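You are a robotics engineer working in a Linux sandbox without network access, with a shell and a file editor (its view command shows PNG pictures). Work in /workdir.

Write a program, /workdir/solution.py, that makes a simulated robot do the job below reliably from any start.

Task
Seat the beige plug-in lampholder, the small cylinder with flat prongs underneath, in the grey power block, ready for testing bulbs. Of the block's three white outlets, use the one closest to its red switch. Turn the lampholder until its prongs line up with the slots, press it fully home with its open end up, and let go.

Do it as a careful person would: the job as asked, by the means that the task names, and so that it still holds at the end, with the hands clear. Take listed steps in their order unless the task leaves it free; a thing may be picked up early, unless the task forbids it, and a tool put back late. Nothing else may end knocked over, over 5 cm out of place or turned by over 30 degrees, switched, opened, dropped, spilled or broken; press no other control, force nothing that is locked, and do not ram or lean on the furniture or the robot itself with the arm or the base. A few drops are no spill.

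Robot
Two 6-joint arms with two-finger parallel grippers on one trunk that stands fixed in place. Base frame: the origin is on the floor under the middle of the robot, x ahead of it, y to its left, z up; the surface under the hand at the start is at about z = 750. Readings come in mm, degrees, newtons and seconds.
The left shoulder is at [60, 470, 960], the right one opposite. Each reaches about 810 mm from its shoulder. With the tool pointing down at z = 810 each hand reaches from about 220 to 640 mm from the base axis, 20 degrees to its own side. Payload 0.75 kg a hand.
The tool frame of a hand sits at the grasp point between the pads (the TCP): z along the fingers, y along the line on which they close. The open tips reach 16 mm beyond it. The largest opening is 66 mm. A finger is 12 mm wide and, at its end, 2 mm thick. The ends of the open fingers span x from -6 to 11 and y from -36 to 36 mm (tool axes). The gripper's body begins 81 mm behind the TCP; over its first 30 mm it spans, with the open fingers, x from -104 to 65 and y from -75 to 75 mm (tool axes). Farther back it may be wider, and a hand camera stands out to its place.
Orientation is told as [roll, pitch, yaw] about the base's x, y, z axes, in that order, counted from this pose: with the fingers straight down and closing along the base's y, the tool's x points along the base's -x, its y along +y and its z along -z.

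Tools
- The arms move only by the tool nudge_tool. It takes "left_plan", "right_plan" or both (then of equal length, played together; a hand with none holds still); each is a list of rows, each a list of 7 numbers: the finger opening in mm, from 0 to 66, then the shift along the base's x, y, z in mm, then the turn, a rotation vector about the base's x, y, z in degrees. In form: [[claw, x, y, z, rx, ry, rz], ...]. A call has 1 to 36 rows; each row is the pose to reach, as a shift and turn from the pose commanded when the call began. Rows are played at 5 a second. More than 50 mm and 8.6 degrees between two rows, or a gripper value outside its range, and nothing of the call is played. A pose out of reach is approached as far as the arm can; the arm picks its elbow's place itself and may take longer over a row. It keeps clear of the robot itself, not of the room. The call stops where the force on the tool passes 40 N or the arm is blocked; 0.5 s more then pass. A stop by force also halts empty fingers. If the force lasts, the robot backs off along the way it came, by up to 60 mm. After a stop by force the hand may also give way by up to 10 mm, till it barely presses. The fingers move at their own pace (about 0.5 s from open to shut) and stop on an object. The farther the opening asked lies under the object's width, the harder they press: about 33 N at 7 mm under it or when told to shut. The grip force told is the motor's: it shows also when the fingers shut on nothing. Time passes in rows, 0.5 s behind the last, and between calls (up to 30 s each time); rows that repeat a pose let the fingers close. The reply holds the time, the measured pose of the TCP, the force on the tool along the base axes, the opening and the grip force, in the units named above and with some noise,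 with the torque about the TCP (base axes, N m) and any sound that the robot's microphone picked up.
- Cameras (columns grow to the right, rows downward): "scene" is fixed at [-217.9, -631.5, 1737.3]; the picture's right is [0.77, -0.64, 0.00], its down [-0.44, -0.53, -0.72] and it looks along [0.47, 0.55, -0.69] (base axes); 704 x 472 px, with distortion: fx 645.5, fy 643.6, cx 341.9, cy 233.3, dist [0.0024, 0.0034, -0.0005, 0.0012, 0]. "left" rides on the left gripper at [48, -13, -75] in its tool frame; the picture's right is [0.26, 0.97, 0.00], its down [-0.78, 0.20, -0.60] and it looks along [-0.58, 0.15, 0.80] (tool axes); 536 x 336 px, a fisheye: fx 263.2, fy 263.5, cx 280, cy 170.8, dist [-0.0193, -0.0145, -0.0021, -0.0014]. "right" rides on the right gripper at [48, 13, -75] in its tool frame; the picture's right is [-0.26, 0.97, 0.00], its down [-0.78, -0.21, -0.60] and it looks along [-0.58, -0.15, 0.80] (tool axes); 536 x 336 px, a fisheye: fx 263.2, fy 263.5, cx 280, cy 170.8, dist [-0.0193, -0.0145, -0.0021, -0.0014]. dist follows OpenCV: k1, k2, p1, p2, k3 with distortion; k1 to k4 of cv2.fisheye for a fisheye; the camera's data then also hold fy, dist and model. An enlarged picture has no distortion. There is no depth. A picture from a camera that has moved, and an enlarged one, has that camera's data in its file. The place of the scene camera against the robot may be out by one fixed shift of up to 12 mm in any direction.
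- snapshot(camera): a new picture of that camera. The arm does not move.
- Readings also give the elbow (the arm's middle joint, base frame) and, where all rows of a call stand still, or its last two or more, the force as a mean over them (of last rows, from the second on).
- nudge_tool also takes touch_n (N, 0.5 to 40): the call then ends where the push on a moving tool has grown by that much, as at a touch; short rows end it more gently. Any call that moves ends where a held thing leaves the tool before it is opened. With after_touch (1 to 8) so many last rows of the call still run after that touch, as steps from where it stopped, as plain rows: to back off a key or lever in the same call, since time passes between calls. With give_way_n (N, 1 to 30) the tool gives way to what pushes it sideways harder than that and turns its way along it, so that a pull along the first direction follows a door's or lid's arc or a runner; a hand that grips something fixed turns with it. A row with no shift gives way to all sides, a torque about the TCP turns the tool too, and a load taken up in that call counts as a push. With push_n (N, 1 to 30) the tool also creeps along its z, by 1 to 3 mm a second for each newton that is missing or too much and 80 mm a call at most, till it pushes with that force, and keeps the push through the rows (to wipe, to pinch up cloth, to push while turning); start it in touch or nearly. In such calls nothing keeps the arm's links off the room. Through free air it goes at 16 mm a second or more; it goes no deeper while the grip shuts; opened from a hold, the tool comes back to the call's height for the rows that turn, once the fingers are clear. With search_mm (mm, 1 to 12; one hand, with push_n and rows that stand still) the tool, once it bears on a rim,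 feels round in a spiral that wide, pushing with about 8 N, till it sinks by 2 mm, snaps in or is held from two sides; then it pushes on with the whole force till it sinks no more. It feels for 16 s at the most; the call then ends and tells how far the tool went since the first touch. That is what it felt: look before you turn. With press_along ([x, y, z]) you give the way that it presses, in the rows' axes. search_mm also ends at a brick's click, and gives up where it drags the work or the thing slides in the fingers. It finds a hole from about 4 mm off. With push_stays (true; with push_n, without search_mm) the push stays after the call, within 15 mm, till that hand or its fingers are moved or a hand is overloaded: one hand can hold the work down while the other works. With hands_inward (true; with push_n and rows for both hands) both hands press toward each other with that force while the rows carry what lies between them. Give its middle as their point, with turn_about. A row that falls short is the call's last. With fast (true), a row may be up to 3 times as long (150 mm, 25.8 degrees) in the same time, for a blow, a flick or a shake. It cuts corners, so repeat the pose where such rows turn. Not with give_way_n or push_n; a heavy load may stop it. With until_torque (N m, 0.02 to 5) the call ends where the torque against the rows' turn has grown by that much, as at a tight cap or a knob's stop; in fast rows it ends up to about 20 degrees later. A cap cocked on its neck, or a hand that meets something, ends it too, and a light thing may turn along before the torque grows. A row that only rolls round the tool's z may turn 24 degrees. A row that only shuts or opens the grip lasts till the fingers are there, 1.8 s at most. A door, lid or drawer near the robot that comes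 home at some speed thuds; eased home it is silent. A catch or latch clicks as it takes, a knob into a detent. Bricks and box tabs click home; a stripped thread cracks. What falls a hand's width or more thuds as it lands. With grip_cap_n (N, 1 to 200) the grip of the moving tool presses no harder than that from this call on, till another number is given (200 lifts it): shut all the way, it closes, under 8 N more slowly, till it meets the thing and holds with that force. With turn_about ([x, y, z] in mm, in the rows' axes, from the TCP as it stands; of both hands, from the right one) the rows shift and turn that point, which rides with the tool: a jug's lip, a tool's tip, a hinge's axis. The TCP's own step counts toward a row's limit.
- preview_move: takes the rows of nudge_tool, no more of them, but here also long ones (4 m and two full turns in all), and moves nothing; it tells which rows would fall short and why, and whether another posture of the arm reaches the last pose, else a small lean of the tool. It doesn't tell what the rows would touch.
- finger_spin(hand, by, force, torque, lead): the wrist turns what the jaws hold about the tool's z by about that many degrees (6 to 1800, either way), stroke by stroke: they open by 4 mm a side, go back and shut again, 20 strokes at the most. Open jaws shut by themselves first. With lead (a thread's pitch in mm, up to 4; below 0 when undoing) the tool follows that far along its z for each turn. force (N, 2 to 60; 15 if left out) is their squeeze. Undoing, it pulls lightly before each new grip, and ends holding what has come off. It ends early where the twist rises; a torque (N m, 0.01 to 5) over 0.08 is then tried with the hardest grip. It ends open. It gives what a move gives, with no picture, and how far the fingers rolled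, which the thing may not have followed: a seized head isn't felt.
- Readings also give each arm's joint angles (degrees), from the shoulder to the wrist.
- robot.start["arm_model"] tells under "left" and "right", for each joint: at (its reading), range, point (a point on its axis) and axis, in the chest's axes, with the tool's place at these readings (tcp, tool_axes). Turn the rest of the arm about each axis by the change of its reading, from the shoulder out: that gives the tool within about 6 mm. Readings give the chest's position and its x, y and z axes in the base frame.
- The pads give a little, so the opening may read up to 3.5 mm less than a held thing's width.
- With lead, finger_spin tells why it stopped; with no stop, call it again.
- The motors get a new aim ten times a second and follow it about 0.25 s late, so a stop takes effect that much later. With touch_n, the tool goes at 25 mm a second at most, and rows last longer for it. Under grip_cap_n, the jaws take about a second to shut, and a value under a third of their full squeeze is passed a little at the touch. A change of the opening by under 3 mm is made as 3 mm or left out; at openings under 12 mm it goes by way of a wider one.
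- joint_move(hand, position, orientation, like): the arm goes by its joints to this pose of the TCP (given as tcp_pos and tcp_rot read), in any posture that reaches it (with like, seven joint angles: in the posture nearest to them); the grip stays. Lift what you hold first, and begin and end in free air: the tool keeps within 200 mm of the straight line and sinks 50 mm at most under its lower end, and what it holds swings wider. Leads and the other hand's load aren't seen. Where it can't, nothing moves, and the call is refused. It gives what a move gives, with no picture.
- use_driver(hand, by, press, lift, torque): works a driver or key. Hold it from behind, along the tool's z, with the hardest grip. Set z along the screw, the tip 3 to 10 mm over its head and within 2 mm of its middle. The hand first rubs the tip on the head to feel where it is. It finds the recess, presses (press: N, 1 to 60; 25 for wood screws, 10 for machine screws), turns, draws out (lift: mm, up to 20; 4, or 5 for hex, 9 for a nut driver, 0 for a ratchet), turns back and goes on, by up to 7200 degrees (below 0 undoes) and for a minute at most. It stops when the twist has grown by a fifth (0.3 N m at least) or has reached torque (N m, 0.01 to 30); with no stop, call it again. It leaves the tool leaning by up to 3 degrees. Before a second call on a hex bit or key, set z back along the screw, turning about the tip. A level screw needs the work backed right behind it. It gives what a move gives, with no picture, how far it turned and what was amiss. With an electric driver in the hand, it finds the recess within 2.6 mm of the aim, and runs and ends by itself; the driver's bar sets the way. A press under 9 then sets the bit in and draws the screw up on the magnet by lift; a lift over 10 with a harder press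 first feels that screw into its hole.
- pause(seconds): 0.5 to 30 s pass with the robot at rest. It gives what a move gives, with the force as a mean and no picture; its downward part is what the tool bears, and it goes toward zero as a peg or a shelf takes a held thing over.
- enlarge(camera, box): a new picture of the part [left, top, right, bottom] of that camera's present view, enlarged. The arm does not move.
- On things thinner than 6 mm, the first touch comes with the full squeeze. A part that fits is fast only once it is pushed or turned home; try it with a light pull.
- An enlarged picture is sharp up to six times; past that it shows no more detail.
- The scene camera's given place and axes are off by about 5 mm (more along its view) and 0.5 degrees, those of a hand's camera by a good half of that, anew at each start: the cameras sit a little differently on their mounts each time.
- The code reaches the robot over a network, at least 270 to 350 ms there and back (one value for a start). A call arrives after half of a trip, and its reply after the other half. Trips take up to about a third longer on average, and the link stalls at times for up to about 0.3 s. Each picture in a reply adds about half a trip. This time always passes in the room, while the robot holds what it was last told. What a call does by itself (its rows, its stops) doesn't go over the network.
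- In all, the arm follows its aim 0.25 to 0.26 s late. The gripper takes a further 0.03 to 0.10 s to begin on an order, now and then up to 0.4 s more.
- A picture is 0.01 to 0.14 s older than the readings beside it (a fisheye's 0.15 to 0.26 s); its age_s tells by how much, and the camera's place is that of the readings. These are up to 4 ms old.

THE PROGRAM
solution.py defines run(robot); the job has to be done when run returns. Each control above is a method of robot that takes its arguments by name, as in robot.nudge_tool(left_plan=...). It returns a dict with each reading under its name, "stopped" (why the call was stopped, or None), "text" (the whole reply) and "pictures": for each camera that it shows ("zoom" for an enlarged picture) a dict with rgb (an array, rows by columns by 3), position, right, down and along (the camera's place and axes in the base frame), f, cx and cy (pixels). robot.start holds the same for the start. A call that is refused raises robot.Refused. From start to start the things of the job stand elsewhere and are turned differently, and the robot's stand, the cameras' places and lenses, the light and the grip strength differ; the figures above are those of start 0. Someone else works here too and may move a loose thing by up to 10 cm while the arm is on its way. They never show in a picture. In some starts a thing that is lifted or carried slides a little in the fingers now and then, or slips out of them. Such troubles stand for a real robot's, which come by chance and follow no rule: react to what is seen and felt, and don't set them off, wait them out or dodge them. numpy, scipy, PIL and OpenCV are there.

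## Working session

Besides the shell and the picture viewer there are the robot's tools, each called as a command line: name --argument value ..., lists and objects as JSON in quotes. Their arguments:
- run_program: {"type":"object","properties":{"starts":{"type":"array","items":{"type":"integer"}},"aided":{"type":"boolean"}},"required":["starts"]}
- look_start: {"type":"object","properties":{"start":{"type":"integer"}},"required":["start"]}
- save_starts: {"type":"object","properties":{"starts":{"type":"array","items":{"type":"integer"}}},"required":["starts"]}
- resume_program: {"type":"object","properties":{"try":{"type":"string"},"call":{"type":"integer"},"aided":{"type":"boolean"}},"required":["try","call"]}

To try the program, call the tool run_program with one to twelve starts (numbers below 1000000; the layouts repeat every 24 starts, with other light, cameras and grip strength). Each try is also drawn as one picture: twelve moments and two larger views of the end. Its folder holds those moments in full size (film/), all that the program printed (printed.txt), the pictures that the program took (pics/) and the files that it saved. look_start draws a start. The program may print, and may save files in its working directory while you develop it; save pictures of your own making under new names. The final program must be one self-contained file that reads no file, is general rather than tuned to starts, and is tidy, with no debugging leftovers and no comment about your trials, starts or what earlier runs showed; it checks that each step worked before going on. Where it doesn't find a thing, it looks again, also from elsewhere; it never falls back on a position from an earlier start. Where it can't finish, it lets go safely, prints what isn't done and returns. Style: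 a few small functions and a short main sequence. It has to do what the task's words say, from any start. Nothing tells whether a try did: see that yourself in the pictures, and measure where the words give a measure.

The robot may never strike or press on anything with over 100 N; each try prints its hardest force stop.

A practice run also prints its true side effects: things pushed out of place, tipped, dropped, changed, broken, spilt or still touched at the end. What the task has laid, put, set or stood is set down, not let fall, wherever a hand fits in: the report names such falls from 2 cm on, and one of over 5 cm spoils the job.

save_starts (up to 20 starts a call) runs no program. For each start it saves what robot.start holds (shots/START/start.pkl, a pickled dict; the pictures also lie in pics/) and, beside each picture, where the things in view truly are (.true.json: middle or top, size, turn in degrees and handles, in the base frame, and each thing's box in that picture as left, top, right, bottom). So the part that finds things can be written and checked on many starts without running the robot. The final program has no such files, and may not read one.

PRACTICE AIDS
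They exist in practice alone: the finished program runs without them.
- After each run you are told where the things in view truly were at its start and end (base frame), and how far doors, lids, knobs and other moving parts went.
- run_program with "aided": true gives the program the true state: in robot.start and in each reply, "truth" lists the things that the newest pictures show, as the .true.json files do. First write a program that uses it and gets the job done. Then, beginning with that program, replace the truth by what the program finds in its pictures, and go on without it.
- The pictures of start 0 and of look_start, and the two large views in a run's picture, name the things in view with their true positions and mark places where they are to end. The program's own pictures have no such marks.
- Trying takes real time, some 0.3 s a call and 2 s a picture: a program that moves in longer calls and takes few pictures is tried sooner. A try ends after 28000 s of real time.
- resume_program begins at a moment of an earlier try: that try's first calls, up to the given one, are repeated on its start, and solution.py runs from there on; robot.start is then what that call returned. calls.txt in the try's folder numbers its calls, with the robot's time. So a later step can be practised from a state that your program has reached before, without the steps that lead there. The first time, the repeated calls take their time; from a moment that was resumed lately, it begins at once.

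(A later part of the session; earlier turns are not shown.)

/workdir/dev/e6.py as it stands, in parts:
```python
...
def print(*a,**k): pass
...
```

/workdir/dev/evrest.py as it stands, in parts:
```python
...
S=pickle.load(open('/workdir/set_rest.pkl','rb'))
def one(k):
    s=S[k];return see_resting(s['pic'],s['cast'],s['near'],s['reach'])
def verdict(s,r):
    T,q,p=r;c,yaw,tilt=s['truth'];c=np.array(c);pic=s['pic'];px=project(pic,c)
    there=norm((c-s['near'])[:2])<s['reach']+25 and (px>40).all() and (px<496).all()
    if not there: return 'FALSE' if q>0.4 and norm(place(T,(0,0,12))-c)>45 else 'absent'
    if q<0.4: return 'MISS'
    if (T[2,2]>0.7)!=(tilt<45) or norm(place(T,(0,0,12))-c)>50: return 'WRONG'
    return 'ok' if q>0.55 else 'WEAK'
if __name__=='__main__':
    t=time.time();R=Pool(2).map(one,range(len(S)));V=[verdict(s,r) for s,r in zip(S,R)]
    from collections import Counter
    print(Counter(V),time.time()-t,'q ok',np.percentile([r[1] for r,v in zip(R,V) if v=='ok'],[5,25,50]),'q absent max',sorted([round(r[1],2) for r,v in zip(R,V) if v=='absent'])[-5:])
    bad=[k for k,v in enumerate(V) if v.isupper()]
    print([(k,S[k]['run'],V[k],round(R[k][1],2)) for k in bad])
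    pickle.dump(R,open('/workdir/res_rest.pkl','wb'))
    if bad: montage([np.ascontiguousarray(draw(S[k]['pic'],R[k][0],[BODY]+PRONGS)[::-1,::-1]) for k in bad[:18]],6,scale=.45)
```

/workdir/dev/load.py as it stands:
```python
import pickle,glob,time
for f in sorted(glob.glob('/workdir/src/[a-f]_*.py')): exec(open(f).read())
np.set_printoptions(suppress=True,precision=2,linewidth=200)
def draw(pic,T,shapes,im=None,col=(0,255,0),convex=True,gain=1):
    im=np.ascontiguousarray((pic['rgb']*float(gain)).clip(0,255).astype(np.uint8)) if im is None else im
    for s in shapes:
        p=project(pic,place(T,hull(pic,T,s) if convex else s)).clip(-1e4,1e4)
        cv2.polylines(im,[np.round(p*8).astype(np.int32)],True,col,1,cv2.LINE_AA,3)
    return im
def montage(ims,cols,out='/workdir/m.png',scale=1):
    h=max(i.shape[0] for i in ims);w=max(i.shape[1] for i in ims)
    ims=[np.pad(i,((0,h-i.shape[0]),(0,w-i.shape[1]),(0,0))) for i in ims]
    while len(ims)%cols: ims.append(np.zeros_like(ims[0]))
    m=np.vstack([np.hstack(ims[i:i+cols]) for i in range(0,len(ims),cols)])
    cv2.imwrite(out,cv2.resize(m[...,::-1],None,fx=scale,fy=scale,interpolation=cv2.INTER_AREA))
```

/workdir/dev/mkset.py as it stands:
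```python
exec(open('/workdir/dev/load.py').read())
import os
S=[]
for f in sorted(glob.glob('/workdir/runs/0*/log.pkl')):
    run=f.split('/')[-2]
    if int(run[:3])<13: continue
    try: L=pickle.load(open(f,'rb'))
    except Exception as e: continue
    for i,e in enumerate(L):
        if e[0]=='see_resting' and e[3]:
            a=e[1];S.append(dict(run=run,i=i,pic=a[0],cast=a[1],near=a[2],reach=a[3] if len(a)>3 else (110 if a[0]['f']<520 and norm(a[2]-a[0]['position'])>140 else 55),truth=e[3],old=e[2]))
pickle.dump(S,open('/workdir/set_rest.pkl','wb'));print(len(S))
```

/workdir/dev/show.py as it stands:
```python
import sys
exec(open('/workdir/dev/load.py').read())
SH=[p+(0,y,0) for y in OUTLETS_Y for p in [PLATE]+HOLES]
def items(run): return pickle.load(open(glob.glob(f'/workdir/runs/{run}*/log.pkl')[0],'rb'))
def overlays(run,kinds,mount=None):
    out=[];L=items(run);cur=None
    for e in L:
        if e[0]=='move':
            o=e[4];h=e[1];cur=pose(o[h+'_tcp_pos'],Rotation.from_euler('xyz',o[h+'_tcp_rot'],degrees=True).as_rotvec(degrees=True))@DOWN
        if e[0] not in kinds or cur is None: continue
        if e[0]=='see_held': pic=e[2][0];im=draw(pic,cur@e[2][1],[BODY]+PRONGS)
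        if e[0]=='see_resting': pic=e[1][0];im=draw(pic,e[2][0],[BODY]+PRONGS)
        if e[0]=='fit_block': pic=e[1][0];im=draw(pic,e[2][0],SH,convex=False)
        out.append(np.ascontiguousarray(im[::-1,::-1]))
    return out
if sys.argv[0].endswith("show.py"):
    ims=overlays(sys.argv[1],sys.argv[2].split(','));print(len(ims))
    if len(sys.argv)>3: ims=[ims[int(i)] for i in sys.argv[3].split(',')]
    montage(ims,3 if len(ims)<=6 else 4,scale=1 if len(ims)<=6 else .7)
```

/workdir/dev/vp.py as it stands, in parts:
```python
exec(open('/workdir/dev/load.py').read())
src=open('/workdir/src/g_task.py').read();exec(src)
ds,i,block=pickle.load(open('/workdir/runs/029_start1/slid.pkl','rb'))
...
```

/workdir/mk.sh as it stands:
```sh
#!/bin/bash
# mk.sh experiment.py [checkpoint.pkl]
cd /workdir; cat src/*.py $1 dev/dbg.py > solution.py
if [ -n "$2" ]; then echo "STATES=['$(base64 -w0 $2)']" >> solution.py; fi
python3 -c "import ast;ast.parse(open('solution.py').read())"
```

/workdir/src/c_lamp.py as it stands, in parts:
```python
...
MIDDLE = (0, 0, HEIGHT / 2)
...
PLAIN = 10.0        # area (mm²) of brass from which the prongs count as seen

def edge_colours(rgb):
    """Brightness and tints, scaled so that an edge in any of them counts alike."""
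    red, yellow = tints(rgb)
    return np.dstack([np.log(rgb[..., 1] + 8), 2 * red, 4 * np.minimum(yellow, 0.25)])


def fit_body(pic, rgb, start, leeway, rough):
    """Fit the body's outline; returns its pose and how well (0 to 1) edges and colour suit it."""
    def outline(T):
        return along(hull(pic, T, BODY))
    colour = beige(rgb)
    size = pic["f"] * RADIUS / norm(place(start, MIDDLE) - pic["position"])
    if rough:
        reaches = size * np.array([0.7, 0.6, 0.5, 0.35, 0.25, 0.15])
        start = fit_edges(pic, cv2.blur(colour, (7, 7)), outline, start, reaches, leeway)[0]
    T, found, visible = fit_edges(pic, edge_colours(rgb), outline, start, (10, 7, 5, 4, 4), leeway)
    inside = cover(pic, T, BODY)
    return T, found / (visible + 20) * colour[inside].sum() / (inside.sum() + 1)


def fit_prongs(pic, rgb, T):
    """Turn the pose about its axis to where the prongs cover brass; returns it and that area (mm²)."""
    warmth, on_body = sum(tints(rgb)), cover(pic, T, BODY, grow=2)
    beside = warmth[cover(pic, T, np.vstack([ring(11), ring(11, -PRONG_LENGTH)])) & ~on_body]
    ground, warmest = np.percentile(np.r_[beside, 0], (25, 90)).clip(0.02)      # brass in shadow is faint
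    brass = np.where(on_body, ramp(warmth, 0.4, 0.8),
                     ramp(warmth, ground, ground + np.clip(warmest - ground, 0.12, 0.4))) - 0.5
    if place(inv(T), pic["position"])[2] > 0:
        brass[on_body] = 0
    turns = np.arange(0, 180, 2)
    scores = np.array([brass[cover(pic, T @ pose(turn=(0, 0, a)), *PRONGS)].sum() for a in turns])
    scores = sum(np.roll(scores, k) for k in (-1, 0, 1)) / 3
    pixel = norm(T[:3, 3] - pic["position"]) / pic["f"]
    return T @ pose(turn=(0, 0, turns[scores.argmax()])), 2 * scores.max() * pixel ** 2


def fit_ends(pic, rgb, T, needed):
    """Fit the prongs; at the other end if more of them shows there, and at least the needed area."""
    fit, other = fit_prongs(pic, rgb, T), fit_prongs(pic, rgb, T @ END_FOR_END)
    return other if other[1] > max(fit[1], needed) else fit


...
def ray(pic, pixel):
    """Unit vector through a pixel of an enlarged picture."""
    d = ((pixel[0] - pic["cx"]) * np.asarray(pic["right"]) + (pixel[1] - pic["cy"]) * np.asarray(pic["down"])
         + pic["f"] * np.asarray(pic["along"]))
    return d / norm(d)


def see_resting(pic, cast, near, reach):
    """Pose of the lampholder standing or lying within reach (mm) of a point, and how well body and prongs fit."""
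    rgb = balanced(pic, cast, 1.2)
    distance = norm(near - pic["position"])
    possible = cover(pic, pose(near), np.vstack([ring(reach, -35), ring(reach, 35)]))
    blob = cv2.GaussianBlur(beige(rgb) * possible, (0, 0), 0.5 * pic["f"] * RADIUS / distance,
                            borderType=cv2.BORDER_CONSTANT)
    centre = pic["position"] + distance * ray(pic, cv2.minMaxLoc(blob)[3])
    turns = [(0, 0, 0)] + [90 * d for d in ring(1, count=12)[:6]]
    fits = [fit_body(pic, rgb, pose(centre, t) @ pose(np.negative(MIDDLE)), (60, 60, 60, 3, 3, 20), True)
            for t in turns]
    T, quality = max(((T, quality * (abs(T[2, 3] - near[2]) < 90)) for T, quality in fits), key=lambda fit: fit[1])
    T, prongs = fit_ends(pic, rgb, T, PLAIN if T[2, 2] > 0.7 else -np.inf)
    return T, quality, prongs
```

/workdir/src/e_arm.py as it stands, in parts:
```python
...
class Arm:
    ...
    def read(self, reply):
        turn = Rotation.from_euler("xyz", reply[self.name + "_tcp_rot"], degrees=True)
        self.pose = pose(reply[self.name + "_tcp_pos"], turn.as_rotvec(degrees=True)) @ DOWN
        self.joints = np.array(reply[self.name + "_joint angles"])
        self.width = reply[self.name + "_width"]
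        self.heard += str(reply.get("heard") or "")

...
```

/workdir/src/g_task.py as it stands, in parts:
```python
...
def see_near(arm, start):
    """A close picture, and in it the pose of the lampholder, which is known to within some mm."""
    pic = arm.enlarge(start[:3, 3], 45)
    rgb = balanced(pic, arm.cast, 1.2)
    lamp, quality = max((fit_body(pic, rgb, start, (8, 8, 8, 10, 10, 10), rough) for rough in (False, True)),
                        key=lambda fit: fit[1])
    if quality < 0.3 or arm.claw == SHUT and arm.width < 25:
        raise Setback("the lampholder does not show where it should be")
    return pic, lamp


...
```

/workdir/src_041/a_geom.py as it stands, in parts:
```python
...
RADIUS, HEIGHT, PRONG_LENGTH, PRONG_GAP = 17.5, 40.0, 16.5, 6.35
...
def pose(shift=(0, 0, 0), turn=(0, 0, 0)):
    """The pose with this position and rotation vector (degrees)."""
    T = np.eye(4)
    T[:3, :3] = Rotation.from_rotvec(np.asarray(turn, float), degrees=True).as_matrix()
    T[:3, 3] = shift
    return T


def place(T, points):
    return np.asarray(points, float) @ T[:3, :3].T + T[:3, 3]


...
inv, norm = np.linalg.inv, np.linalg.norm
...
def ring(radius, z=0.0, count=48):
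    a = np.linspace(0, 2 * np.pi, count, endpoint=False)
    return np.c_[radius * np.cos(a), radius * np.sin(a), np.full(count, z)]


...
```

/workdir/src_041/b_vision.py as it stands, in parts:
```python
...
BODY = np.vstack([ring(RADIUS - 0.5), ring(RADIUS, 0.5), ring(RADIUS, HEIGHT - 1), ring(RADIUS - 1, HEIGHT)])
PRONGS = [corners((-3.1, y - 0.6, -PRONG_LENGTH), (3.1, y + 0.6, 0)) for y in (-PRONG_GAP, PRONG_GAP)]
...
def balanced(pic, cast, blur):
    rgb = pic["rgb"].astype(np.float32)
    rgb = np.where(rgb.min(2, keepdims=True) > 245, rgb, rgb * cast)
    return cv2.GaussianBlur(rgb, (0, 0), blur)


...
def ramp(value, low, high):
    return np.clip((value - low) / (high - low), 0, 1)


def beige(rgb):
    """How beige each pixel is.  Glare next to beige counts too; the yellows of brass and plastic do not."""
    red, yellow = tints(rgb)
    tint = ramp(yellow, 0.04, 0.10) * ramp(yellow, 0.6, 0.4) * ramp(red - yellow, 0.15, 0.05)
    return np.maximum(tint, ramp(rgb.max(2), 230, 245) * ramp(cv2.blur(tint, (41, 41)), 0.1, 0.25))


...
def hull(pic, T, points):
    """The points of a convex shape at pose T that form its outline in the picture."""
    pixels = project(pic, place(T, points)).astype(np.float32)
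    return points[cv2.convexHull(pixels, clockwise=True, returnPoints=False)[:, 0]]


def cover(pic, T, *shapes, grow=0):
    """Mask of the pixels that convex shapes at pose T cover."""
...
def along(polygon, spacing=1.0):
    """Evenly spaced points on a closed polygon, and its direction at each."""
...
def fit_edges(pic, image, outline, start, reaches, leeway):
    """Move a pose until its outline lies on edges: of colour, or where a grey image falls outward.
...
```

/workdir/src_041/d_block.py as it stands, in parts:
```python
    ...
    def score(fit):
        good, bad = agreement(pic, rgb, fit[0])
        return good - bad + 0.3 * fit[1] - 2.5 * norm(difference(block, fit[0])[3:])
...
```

```bash
cd /workdir && grep -n '^see_resting\|^see_held\|SETBACK\|^take' runs/042_start28/verbose.txt | awk '{print NR-1": "$0}' | cut -c1-130 | sed -n 14,32p; ls runs/042_start28/pics | grep png | sed -n 18,50p | tr '\n' ' '; sed -n 74,82p runs/042_start28/calls.txt | cut -c1-200
```

```text
13: 43:see_resting [[267.9 135.6 766.1] z[-83.  56.   1.] yaw54] 0.82 27.68 truth ([267.0, 144.0, 768.0], -122.0, 90)
14: 47:see_held pic [[-12.3  -2.8   9.2] z[100.  -0.   3.] yaw108] truth ([264.0, 140.0, 823.0], -120.0, 90)
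15: 48:take left
16: 65:see_resting [[356.3 -10.4 775.6] z[48. 88. -1.] yaw149] 0.39 141.62 truth ([367.0, -3.0, 768.0], -26.0, 90)
17: 66:see_resting [[593.9 154.4 759.4] z[82. 57.  0.] yaw-56] 0.04 307.97 truth ([367.0, -3.0, 768.0], -26.0, 90)
18: 69:see_resting [[366.  -10.4 767.8] z[48. 87.  2.] yaw156] 0.62 85.60 truth ([367.0, -3.0, 768.0], -26.0, 90)
19: 74:see_resting [[355.7 -13.6 761.3] z[50. 86.  3.] yaw157] 0.70 61.57 truth ([367.0, -3.0, 768.0], -26.0, 90)
20: 75:see_resting [[355.4 -13.7 760.3] z[51. 86.  5.] yaw163] 0.79 68.18 truth ([367.0, -3.0, 768.0], -26.0, 90)
21: 77:see_resting [[354.7 -17.6 762.6] z[51. 86.  6.] yaw164] 0.77 91.63 truth ([367.0, -3.0, 768.0], -26.0, 90)
22: 80:see_resting [[354.4 -19.3 764.2] z[51. 86.  2.] yaw155] 0.78 99.29 truth ([367.0, -3.0, 768.0], -26.0, 90)
23: 82:see_resting [[352.6 -20.3 764.1] z[51. 86.  2.] yaw156] 0.77 85.11 truth ([367.0, -3.0, 768.0], -26.0, 90)
24: 85:take SETBACK stopped in row 7 (left hand): the held thing left the tool; the commanded pose is now the measured one
25: 94:see_resting [[379.6  15.9 745.2] z[ -1.  -1. 100.] yaw95] 0.28 0.00 truth ([380.0, 12.0, 768.0], -20.0, 90)
26: 95:see_resting [[588.6 150.8 764.6] z[82. 57.  0.] yaw-56] 0.04 304.22 truth ([380.0, 12.0, 768.0], -20.0, 90)
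27: 98:see_resting [[380.6   4.3 767.5] z[38. 92.  1.] yaw159] 0.68 173.22 truth ([380.0, 12.0, 768.0], -20.0, 90)
28: 103:see_resting [[367.4  -1.8 760.3] z[40. 92.  2.] yaw158] 0.68 21.67 truth ([380.0, 12.0, 768.0], -20.0, 90)
29: 104:see_resting [[367.5  -1.2 760.8] z[40. 92.  3.] yaw159] 0.74 40.54 truth ([380.0, 12.0, 768.0], -20.0, 90)
30: 106:see_resting [[367.3  -4.6 763.2] z[40. 92.  6.] yaw161] 0.69 84.29 truth ([380.0, 12.0, 768.0], -20.0, 90)
31: 108:see_resting [[366.9  -5.7 765.4] z[41. 91.  0.] yaw156] 0.71 87.45 truth ([380.0, 12.0, 768.0], -20.0, 90)
041_zoom.png 042_zoom.png 044_zoom.png 047_zoom.png 049_zoom.png 054_zoom.png 071_right.png 074_right.png 075_zoom.png 076_zoom.png 080_left.png 081_zoom.png 085_zoom.png 086_zoom.png 088_zoom.png 092_zoom.png 094_zoom.png 104_right.png 107_right.png 108_zoom.png 109_zoom.png 113_left.png 114_zoom.png 117_zoom.png 118_zoom.png 121_zoom.png 123_zoom.png 125_zoom.png 136_right.png 138_right.png 139_zoom.png 143_left.png 144_zoom.png 74 110.5 s enlarge
75 112.8 s nudge_tool
76 113.1 s enlarge
77 115.5 s nudge_tool
78 118.1 s nudge_tool
79 120.2 s nudge_tool
80 122.2 s nudge_tool
81 124.2 s nudge_tool
82 126.2 s joint_move
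```

```bash
cd /workdir && python3 dev/show.py 042_start28 see_resting,see_held 13,14,22,23,31,32 >/dev/null; cp m.png m1.png; ls runs/042_start28/film; python3 dev/show.py 042_start28 see_resting,see_held 13,14,21,22,29,30
```

```text
00_0s.png
01_24s.png
02_42s.png
03_66s.png
04_84s.png
05_109s.png
06_129s.png
07_164s.png
08_195s.png
09_246s.png
10_289s.png
11_341s.png
53
```

View /workdir/m.png

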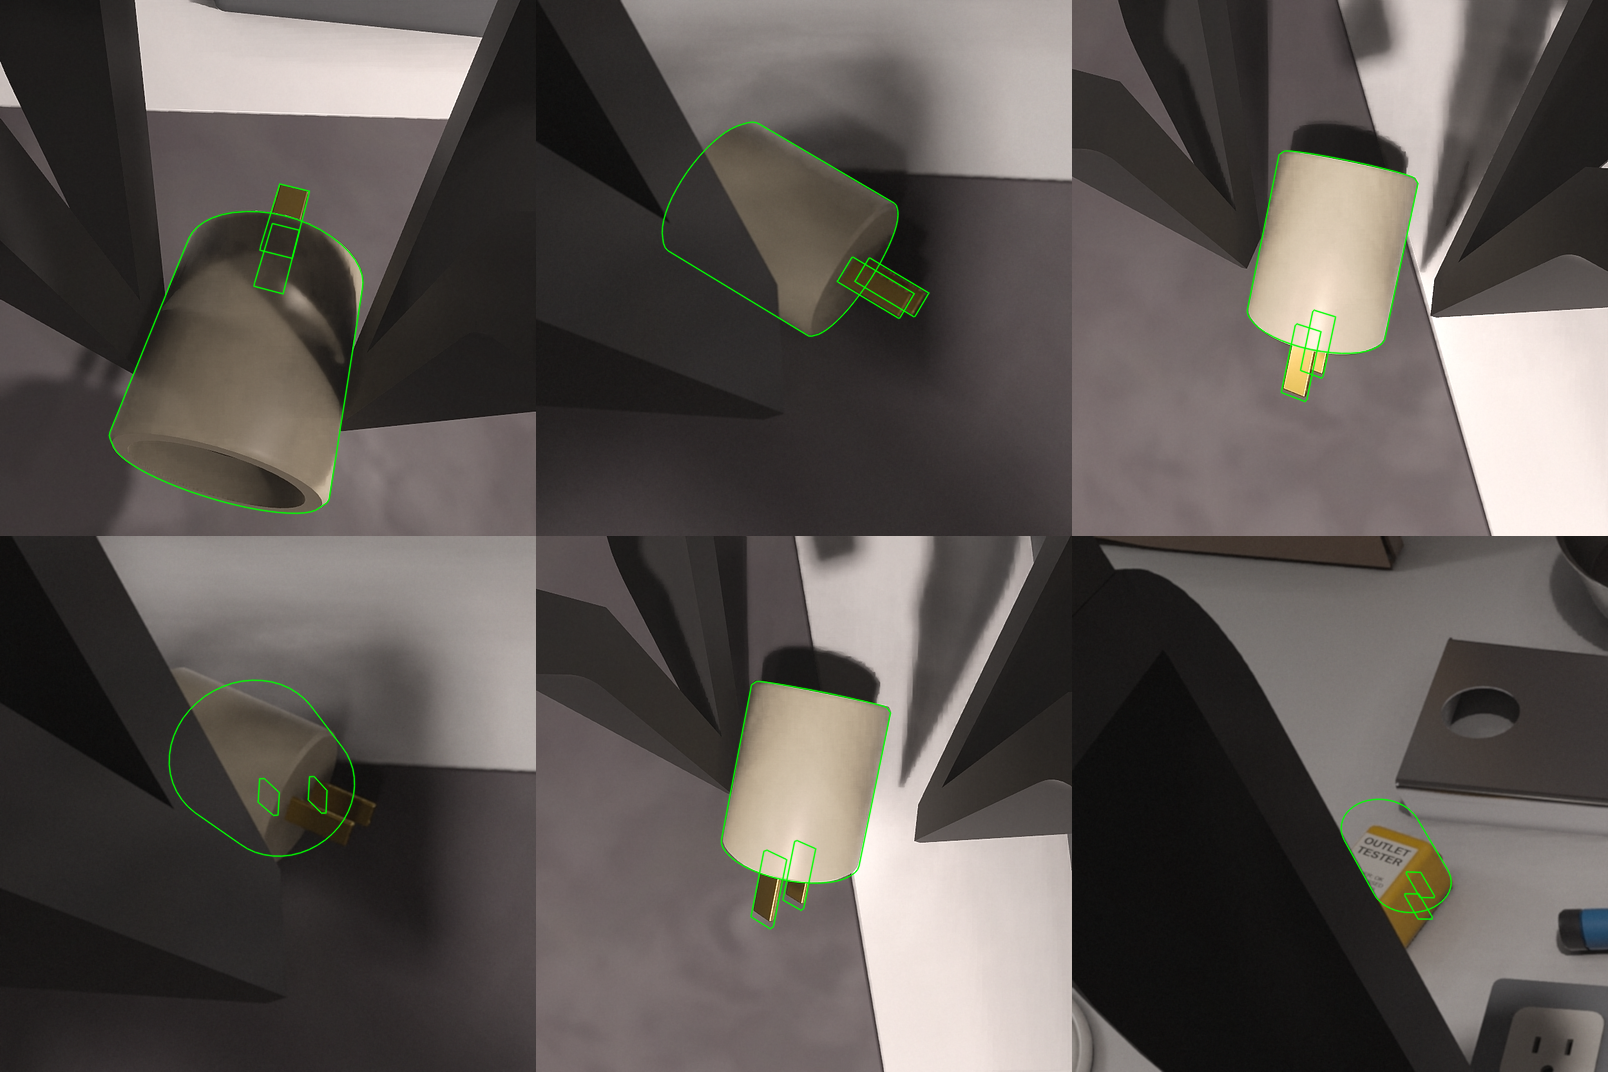

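```bash
cd /workdir && python3 - <<'EOF'
import glob,re
from collections import Counter
C=Counter()
for f in sorted(glob.glob('runs/0[234]*/verbose.txt')):
    run=f.split('/')[1];g=None;tr=None;L=open(f).read().split('\n')
    for i,l in enumerate(L):
        if l.startswith('choose_grasp l') or l.startswith('choose_grasp r'): g=l
        if l.startswith('see_resting') and 'truth (' in l: tr=l
        if g and tr and (re.match('take (left|right)',l) or 'SETBACK' in l and 'held thing' in l and l.split()[0] in('take','insert','lay_down')):
            tilt=int(re.findall(r', (\d+)\)$',tr)[0]);z=[float(x) for x in re.findall(r'z\[(.*?)\]',g)[0].split()];a=[float(x) for x in re.findall(r'z\[(.*?)\]',tr)[0].split()]
            import numpy as np
            lean=round(np.degrees(np.arccos(abs(np.dot(z,a))/np.linalg.norm(z)/np.linalg.norm(a)))/10)*10
            lost='SETBACK' in l
            C[(tilt>45,lean,lost)]+=1
            if lost: print(run,l[:45],tilt,lean,[x for x in L[i-3:i] if 'held thing' in x][0].split('->')[1][:30])
print(sorted(C.items()))
EOF
```

```text
035_start15 lay_down SETBACK stopped in row 4 (left hand) 0 50  [483.6, 23.6, 889.5] [-4.5, -
035_start15 insert SETBACK stopped in row 5 (right hand): 4 50  [473.5, 6.4, 895.5] [-5.5, -4
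038_start22 take SETBACK stopped in row 7 (left hand): th 90 50  [324.5, 98.9, 822.0] [0.6, 36
042_start28 take SETBACK stopped in row 7 (left hand): th 90 50  [370.9, 1.7, 828.0] [-7.8, 36
042_start28 take SETBACK stopped in row 6 (left hand): th 90 50  [373.5, 20.3, 827.6] [-14.2, 
[((False, 40, False), 2), ((False, 50, False), 27), ((False, 50, True), 2), ((False, 60, False), 1), ((True, 50, False), 18), ((True, 50, True), 3), ((True, 60, False), 1), ((True, 70, False), 3), ((True, 90, False), 7)]
```

```bash
cd /workdir && python3 - <<'EOF'
def sub(f,a,b):
    s=open(f).read(); assert s.count(a)==1,(f,a); open(f,'w').write(s.replace(a,b))
sub('dev/evrest.py',"if (T[2,2]>0.7)!=(tilt<45) or","if (abs(T[2,2])>0.7)!=(abs(tilt-90)>45) or 85<tilt<95 and abs(T[:2,2]@(np.cos(np.radians(yaw)),np.sin(np.radians(yaw))))>0.4 or")
sub('dev/mkset.py',"pickle.dump(S,","""from collections import Counter
n=Counter();S=[s for s in S if n.update([s['run']]) or n[s['run']]<=22]
pickle.dump(S,""")
EOF
python3 dev/mkset.py && timeout 570 python3 dev/evrest.py
```

```text
721
Counter({'ok': 573, 'absent': 91, 'WRONG': 23, 'MISS': 19, 'WEAK': 13, 'FALSE': 2}) 110.10159254074097 q ok [0.64 0.75 0.79] q absent max [np.float64(0.39), np.float64(0.4), np.float64(0.48), np.float64(0.56), np.float64(0.76)]
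[(11, '015_start19', 'WEAK', np.float64(0.54)), (37, '016_start1', 'WEAK', np.float64(0.54)), (40, '016_start19', 'WEAK', np.float64(0.53)), (51, '016_start2', 'FALSE', np.float64(0.54)), (52, '016_start2', 'MISS', np.float64(0.35)), (53, '016_start2', 'MISS', np.float64(0.19)), (66, '022_start1', 'MISS', np.float64(0.32)), (80, '022_start1', 'MISS', np.float64(0.33)), (96, '022_start2', 'WEAK', np.float64(0.48)), (100, '022_start2', 'WEAK', np.float64(0.54)), (105, '022_start2', 'WRONG', np.float64(0.43)), (115, '022_start4', 'WRONG', np.float64(0.85)), (116, '022_start4', 'WRONG', np.float64(0.83)), (117, '022_start4', 'WRONG', np.float64(0.84)), (118, '022_start4', 'WRONG', np.float64(0.83)), (119, '022_start4', 'WRONG', np.float64(0.78)), (124, '022_start4', 'MISS', np.float64(0.12)), (125, '022_start4', 'WRONG', np.float64(0.86)), (126, '022_start4', 'WRONG', np.float64(0.85)), (127, '022_start4', 'WRONG', np.float64(0.84)), (128, '022_start4', 'WRONG', np.float64(0.84)), (142, '026_start1', 'MISS', np.float64(0.25)), (175, '026_start4', 'MISS', np.float64(0.31)), (178, '026_start4', 'WEAK', np.float64(0.54)), (189, '028_start1', 'WEAK', np.float64(0.54)), (220, '028_start4', 'FALSE', np.float64(0.49)), (288, '032_start5', 'MISS', np.float64(0.38)), (398, '034_start14', 'WRONG', np.float64(0.67)), (400, '034_start14', 'WEAK', np.float64(0.53)), (433, '035_start15', 'WRONG', np.float64(0.46)), (435, '035_start15', 'WEAK', np.float64(0.41)), (455, '035_start16', 'WRONG', np.float64(0.78)), (464, '035_start16', 'WEAK', np.float64(0.53)), (465, '035_start16', 'MISS', np.float64(0.27)), (469, '035_start16', 'WRONG', np.float64(0.47)), (470, '035_start16', 'MISS', np.float64(0.38)), (471, '035_start16', 'MISS', np.float64(0.29)), (477, '035_start17', 'MISS', np.float64(0.16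)), (498, '035_start18', 'MISS', np.float64(0.15)), (499, '035_start18', 'WEAK', np.float64(0.41)), (509, '035_start18', 'MISS', np.float64(0.19)), (583, '038_start21', 'MISS', np.float64(0.27)), (594, '038_start22', 'WRONG', np.float64(0.51)), (607, '038_start22', 'WRONG', np.float64(0.55)), (630, '038_start26', 'WRONG', np.float64(0.41)), (668, '042_start22', 'WRONG', np.float64(0.58)), (674, '042_start22', 'WEAK', np.float64(0.45)), (677, '042_start22', 'WRONG', np.float64(0.44)), (681, '042_start22', 'WRONG', np.float64(0.42)), (682, '042_start22', 'MISS', np.float64(0.39)), (684, '042_start22', 'WEAK', np.float64(0.4)), (687, '042_start22', 'WRONG', np.float64(0.46)), (688, '042_start22', 'WRONG', np.float64(0.5)), (689, '042_start22', 'WRONG', np.float64(0.55)), (695, '042_start28', 'MISS', np.float64(0.36)), (703, '042_start28', 'MISS', np.float64(0.39)), (711, '042_start28', 'MISS', np.float64(0.28))]
```

```bash
cd /workdir && sed -i "s/print(\[(k,S\[k\]\['run'\],V\[k\],round(R\[k\]\[1\],2)) for k in bad\])/print(' '.join(f'{k}{V[k][:2]}{R[k][1]*100:.0f}' for k in bad))/; s/for k in bad\[:18\]\],6,scale=.45/for k in bad[:60]],10,scale=.3/; s/sorted(\[round(r\[1\],2) for/sorted([round(float(r[1]),2) for/" dev/evrest.py && python3 - <<'EOF'
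exec(open('/workdir/dev/evrest.py').read().split("if __name__")[0])
R=pickle.load(open('/workdir/res_rest.pkl','rb'));V=[verdict(s,r) for s,r in zip(S,R)]
bad=[k for k,v in enumerate(V) if v.isupper()]
def tile(k):
    im=np.ascontiguousarray(draw(S[k]['pic'],R[k][0],[BODY]+PRONGS)[::-1,::-1]);cv2.putText(im,f'{k}{V[k][:2]}',(10,60),0,2,(255,255,0),4);return im
montage([tile(k) for k in bad],10,scale=.3)
EOF
```

```text
(no output)
```

View /workdir/m.png

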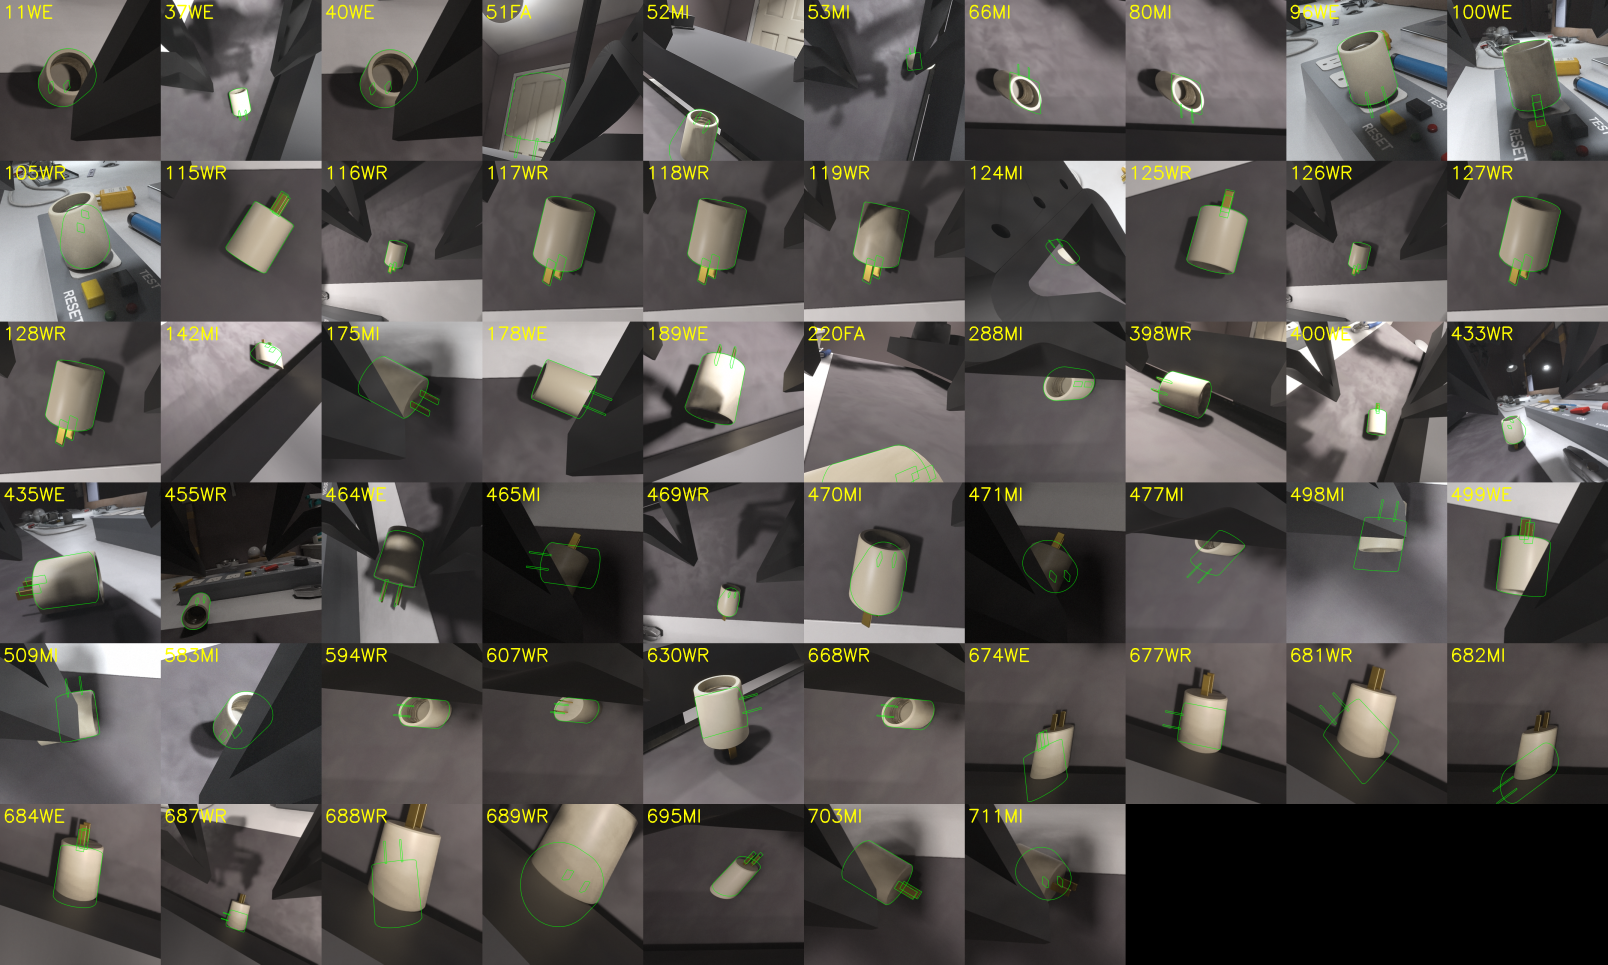

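```bash
cd /workdir && python3 - <<'EOF'
def sub(f,a,b):
    s=open(f).read(); assert s.count(a)==1,(f,a); open(f,'w').write(s.replace(a,b))
s=open('src/c_lamp.py').read()
old=s[s.index('def fit_body'):s.index('def fit_prongs')]
sub('src/c_lamp.py',old,'''def fit_body(pic, rgb, starts, leeway, guide=None):
    """Fit the body's outline from each start, first roughly to a guiding mask if there is one.

    Returns the best pose and how well (0 to 1) edges and colour suit it."""
    def outline(T):
        return along(hull(pic, T, BODY))
    colour, edges, fits = beige(rgb), edge_colours(rgb), []
    for T in starts:
        if guide is not None:
            size = pic["f"] * RADIUS / norm(place(T, MIDDLE) - pic["position"])
            reaches = size * np.array([0.7, 0.6, 0.5, 0.35, 0.25, 0.15])
            T = fit_edges(pic, cv2.blur(guide, (7, 7)), outline, T, reaches, leeway)[0]
        T, found, visible = fit_edges(pic, edges, outline, T, (10, 7, 5, 4, 4), leeway)
        inside = cover(pic, T, BODY)
        plausible = norm(T[:3, 3] - starts[0][:3, 3]) < 110
        fits.append((T, plausible * found / (visible + 20) * colour[inside].sum() / (inside.sum() + 1)))
    return best_of(fits)


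''')
s=open('src/c_lamp.py').read()
old=s[s.index('def see_resting'):]
sub('src/c_lamp.py',old,'''def see_resting(pic, cast, near, reach):
    """Pose of the lampholder standing or lying within reach (mm) of a point, and how well body and prongs fit."""
    rgb = balanced(pic, cast, 1.2)
    distance = norm(near - pic["position"])
    colour = beige(rgb) * cover(pic, pose(near), np.vstack([ring(reach, -35), ring(reach, 35)]), grow=15)
    brightness = rgb[..., 1] / np.percentile(np.r_[rgb[..., 1][colour > 0.5], 255], 90)
    turns = [(0, 0, 0)] + [90 * d for d in ring(1, count=12)[:6]]
    fits = []
    for guide in colour, colour * ramp(brightness, 0.35, 0.55):     # the second is without the glow on things nearby
        blob = cv2.GaussianBlur(guide, (0, 0), 0.5 * pic["f"] * RADIUS / distance, borderType=cv2.BORDER_CONSTANT)
        centre = pic["position"] + distance * ray(pic, cv2.minMaxLoc(blob)[3])
        starts = [pose(centre, turn) @ pose(np.negative(MIDDLE)) for turn in turns]
        fits.append(fit_body(pic, rgb, starts, (60, 60, 60, 3, 3, 20), guide))
    T, quality = best_of(fits)
    T, prongs = fit_ends(pic, rgb, T, PLAIN if T[2, 2] > 0.7 else -np.inf)
    return T, quality, prongs
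''')
sub('src/c_lamp.py','''def edge_colours(''','''def best_of(fits):
    """The fit, a pose and its score, with the highest score."""
    return max(fits, key=lambda fit: fit[1])


def edge_colours(''')
sub('src/g_task.py','''    lamp, quality = max((fit_body(pic, rgb, start, (8, 8, 8, 10, 10, 10), rough) for rough in (False, True)),
                        key=lambda fit: fit[1])
''','''    lamp, quality = best_of(fit_body(pic, rgb, [start], (8, 8, 8, 10, 10, 10), guide) for guide in (None, beige(rgb)))
''')
sub('dev/evrest.py',"or 85<tilt<95 and abs(T[:2,2]@(np.cos(np.radians(yaw)),np.sin(np.radians(yaw))))>0.4 or","or 85<tilt<95 and 0.35<abs(T[:2,2]@(np.cos(np.radians(yaw)),np.sin(np.radians(yaw))))<0.93 or")
s=open('dev/evrest.py').read()
s=s[:s.index("    if bad: montage")]+'''    def tile(k):
        im=np.ascontiguousarray(draw(S[k]['pic'],R[k][0],[BODY]+PRONGS)[::-1,::-1]);cv2.putText(im,f'{k}{V[k][:2]}',(10,60),0,2,(255,255,0),4);return im
    montage([tile(k) for k in bad],10,scale=.28)
'''
open('dev/evrest.py','w').write(s)
EOF
timeout 570 python3 dev/evrest.py
```

```text
Counter({'ok': 591, 'absent': 91, 'MISS': 15, 'WRONG': 12, 'WEAK': 10, 'FALSE': 2}) 113.88876128196716 q ok [0.64 0.75 0.79] q absent max [0.44, 0.49, 0.56, 0.75, 0.76]
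11WE54 37WE54 40WE53 51FA54 53MI19 66WR46 80WR46 96WE51 100WE54 105WR44 124MI12 142MI25 165WR41 175MI32 178WE54 189WE54 220FA48 288MI38 398WR67 400WE53 455WR78 465MI27 469WR48 470MI38 471MI29 477MI17 498MI16 499WE41 509MI19 583MI27 594WR51 607WR58 668WR58 684WE53 688WR50 689WR55 695MI36 703MI40 711MI28
```

```bash
cd /workdir && python3 - <<'EOF'
exec(open('/workdir/dev/evrest.py').read().split("if __name__")[0])
R=pickle.load(open('/workdir/res_rest.pkl','rb'))
ims=[]
ks=(66,105,165,470,688,689,695)
for k in ks: ims.append(np.ascontiguousarray(draw(S[k]['pic'],R[k][0],[BODY]+PRONGS)[::-1,::-1]));print(k,S[k]['near'],S[k]['reach'],S[k]['truth'],R[k][0][:3,3],S[k]['pic']['position'])
for k in ks: ims.append(np.ascontiguousarray(np.dstack([beige(balanced(S[k]['pic'],S[k]['cast'],1.2))*255]*3).astype(np.uint8)[::-1,::-1]))
montage(ims,7,scale=.4)
EOF
```

```text
66 [ 192. -100.  775.] 55 ([225.0, -52.0, 778.0], 27.0, 0) [ 191.93 -111.97  756.53] [ 301.4  106.  1089.8]
105 [544.01 -89.74 826.25] 50 ([536.0, -96.0, 807.0], 90.0, 10) [552.96 -55.33 816.44] [ 508.4 -269.8  895.5]
165 [332.83  75.08 770.82] 50 ([331.0, 118.0, 768.0], 145.0, 90) [304.94  61.8  749.64] [375.3 209.8 813.8]
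470 [401.74  22.84 759.14] 50 ([399.0, 14.0, 768.0], -106.0, 90) [405.    20.05 732.73] [323.7  71.1 932.3]
688 [184.8   86.82 716.55] 50 ([205.0, 80.0, 767.0], 96.0, 90) [193.12  98.87 705.06] [233.4  48.2 951.7]
689 [174.84  90.74 705.07] 50 ([205.0, 80.0, 767.0], 96.0, 90) [176.49  77.95 728.84] [193.7  56.5 875.9]
695 [274. 140. 775.] 55 ([267.0, 144.0, 768.0], -122.0, 90) [278.05 137.48 779.81] [ 300.1  -75.3 1088.4]
```

View /workdir/m.png

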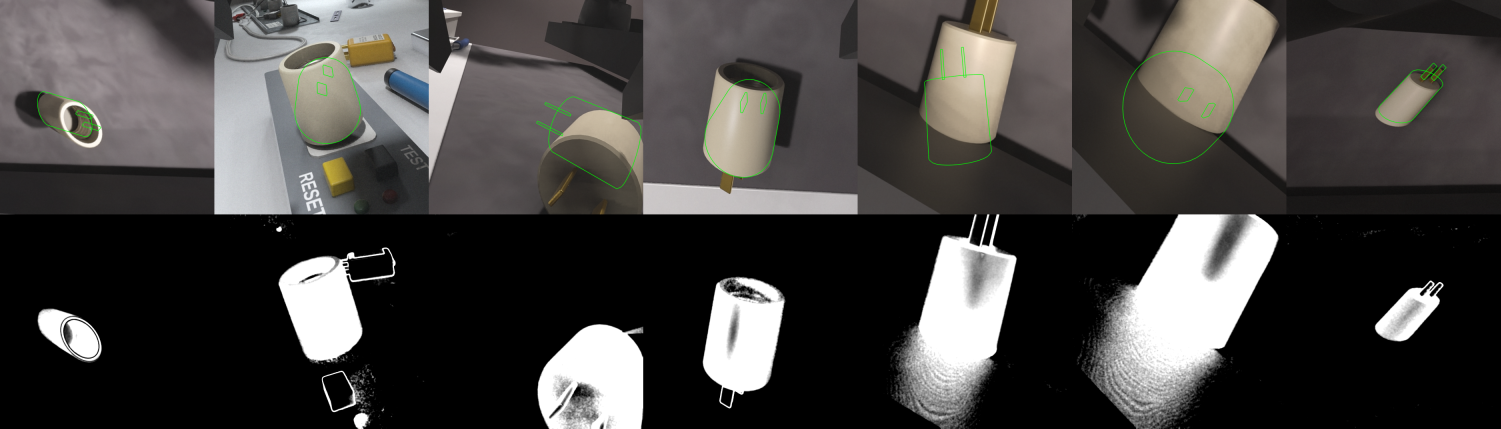

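```bash
cd /workdir && sed -i 's/(60, 60, 60, 3, 3, 20), guide/(60, 60, 60, 6, 6, 20), guide/' src/c_lamp.py && timeout 570 python3 dev/evrest.py
```

```text
Counter({'ok': 595, 'absent': 91, 'MISS': 15, 'WEAK': 12, 'WRONG': 6, 'FALSE': 2}) 113.30503344535828 q ok [0.66 0.75 0.8 ] q absent max [0.45, 0.49, 0.55, 0.56, 0.76]
11WE55 37WE54 40WE52 51FA51 53MI11 66WE48 80WE50 124MI11 142MI26 165MI40 175MI32 189WE55 220FA50 288MI39 398WR67 400WE53 455WR78 465MI27 469WR49 470MI38 471MI31 477MI16 498MI15 499WE42 509MI19 583MI26 594WE54 607WR58 668WR63 684WE48 688WE54 689WR55 695WE50 703MI40 711MI27
```

```bash
cd /workdir && python3 - <<'EOF'
exec(open('/workdir/dev/evrest.py').read().split("if __name__")[0])
R=pickle.load(open('/workdir/res_rest.pkl','rb'))
t=[]
for s,r in zip(S,R):
    if verdict(s,r)=='ok':
        a=np.degrees(np.arccos(abs(r[0][2,2])));t.append(min(a,90-a))
print(np.percentile(t,[50,90,99,100]))
EOF
./mk.sh /dev/null
```

```text
[2.08 3.92 7.89 8.93]
```

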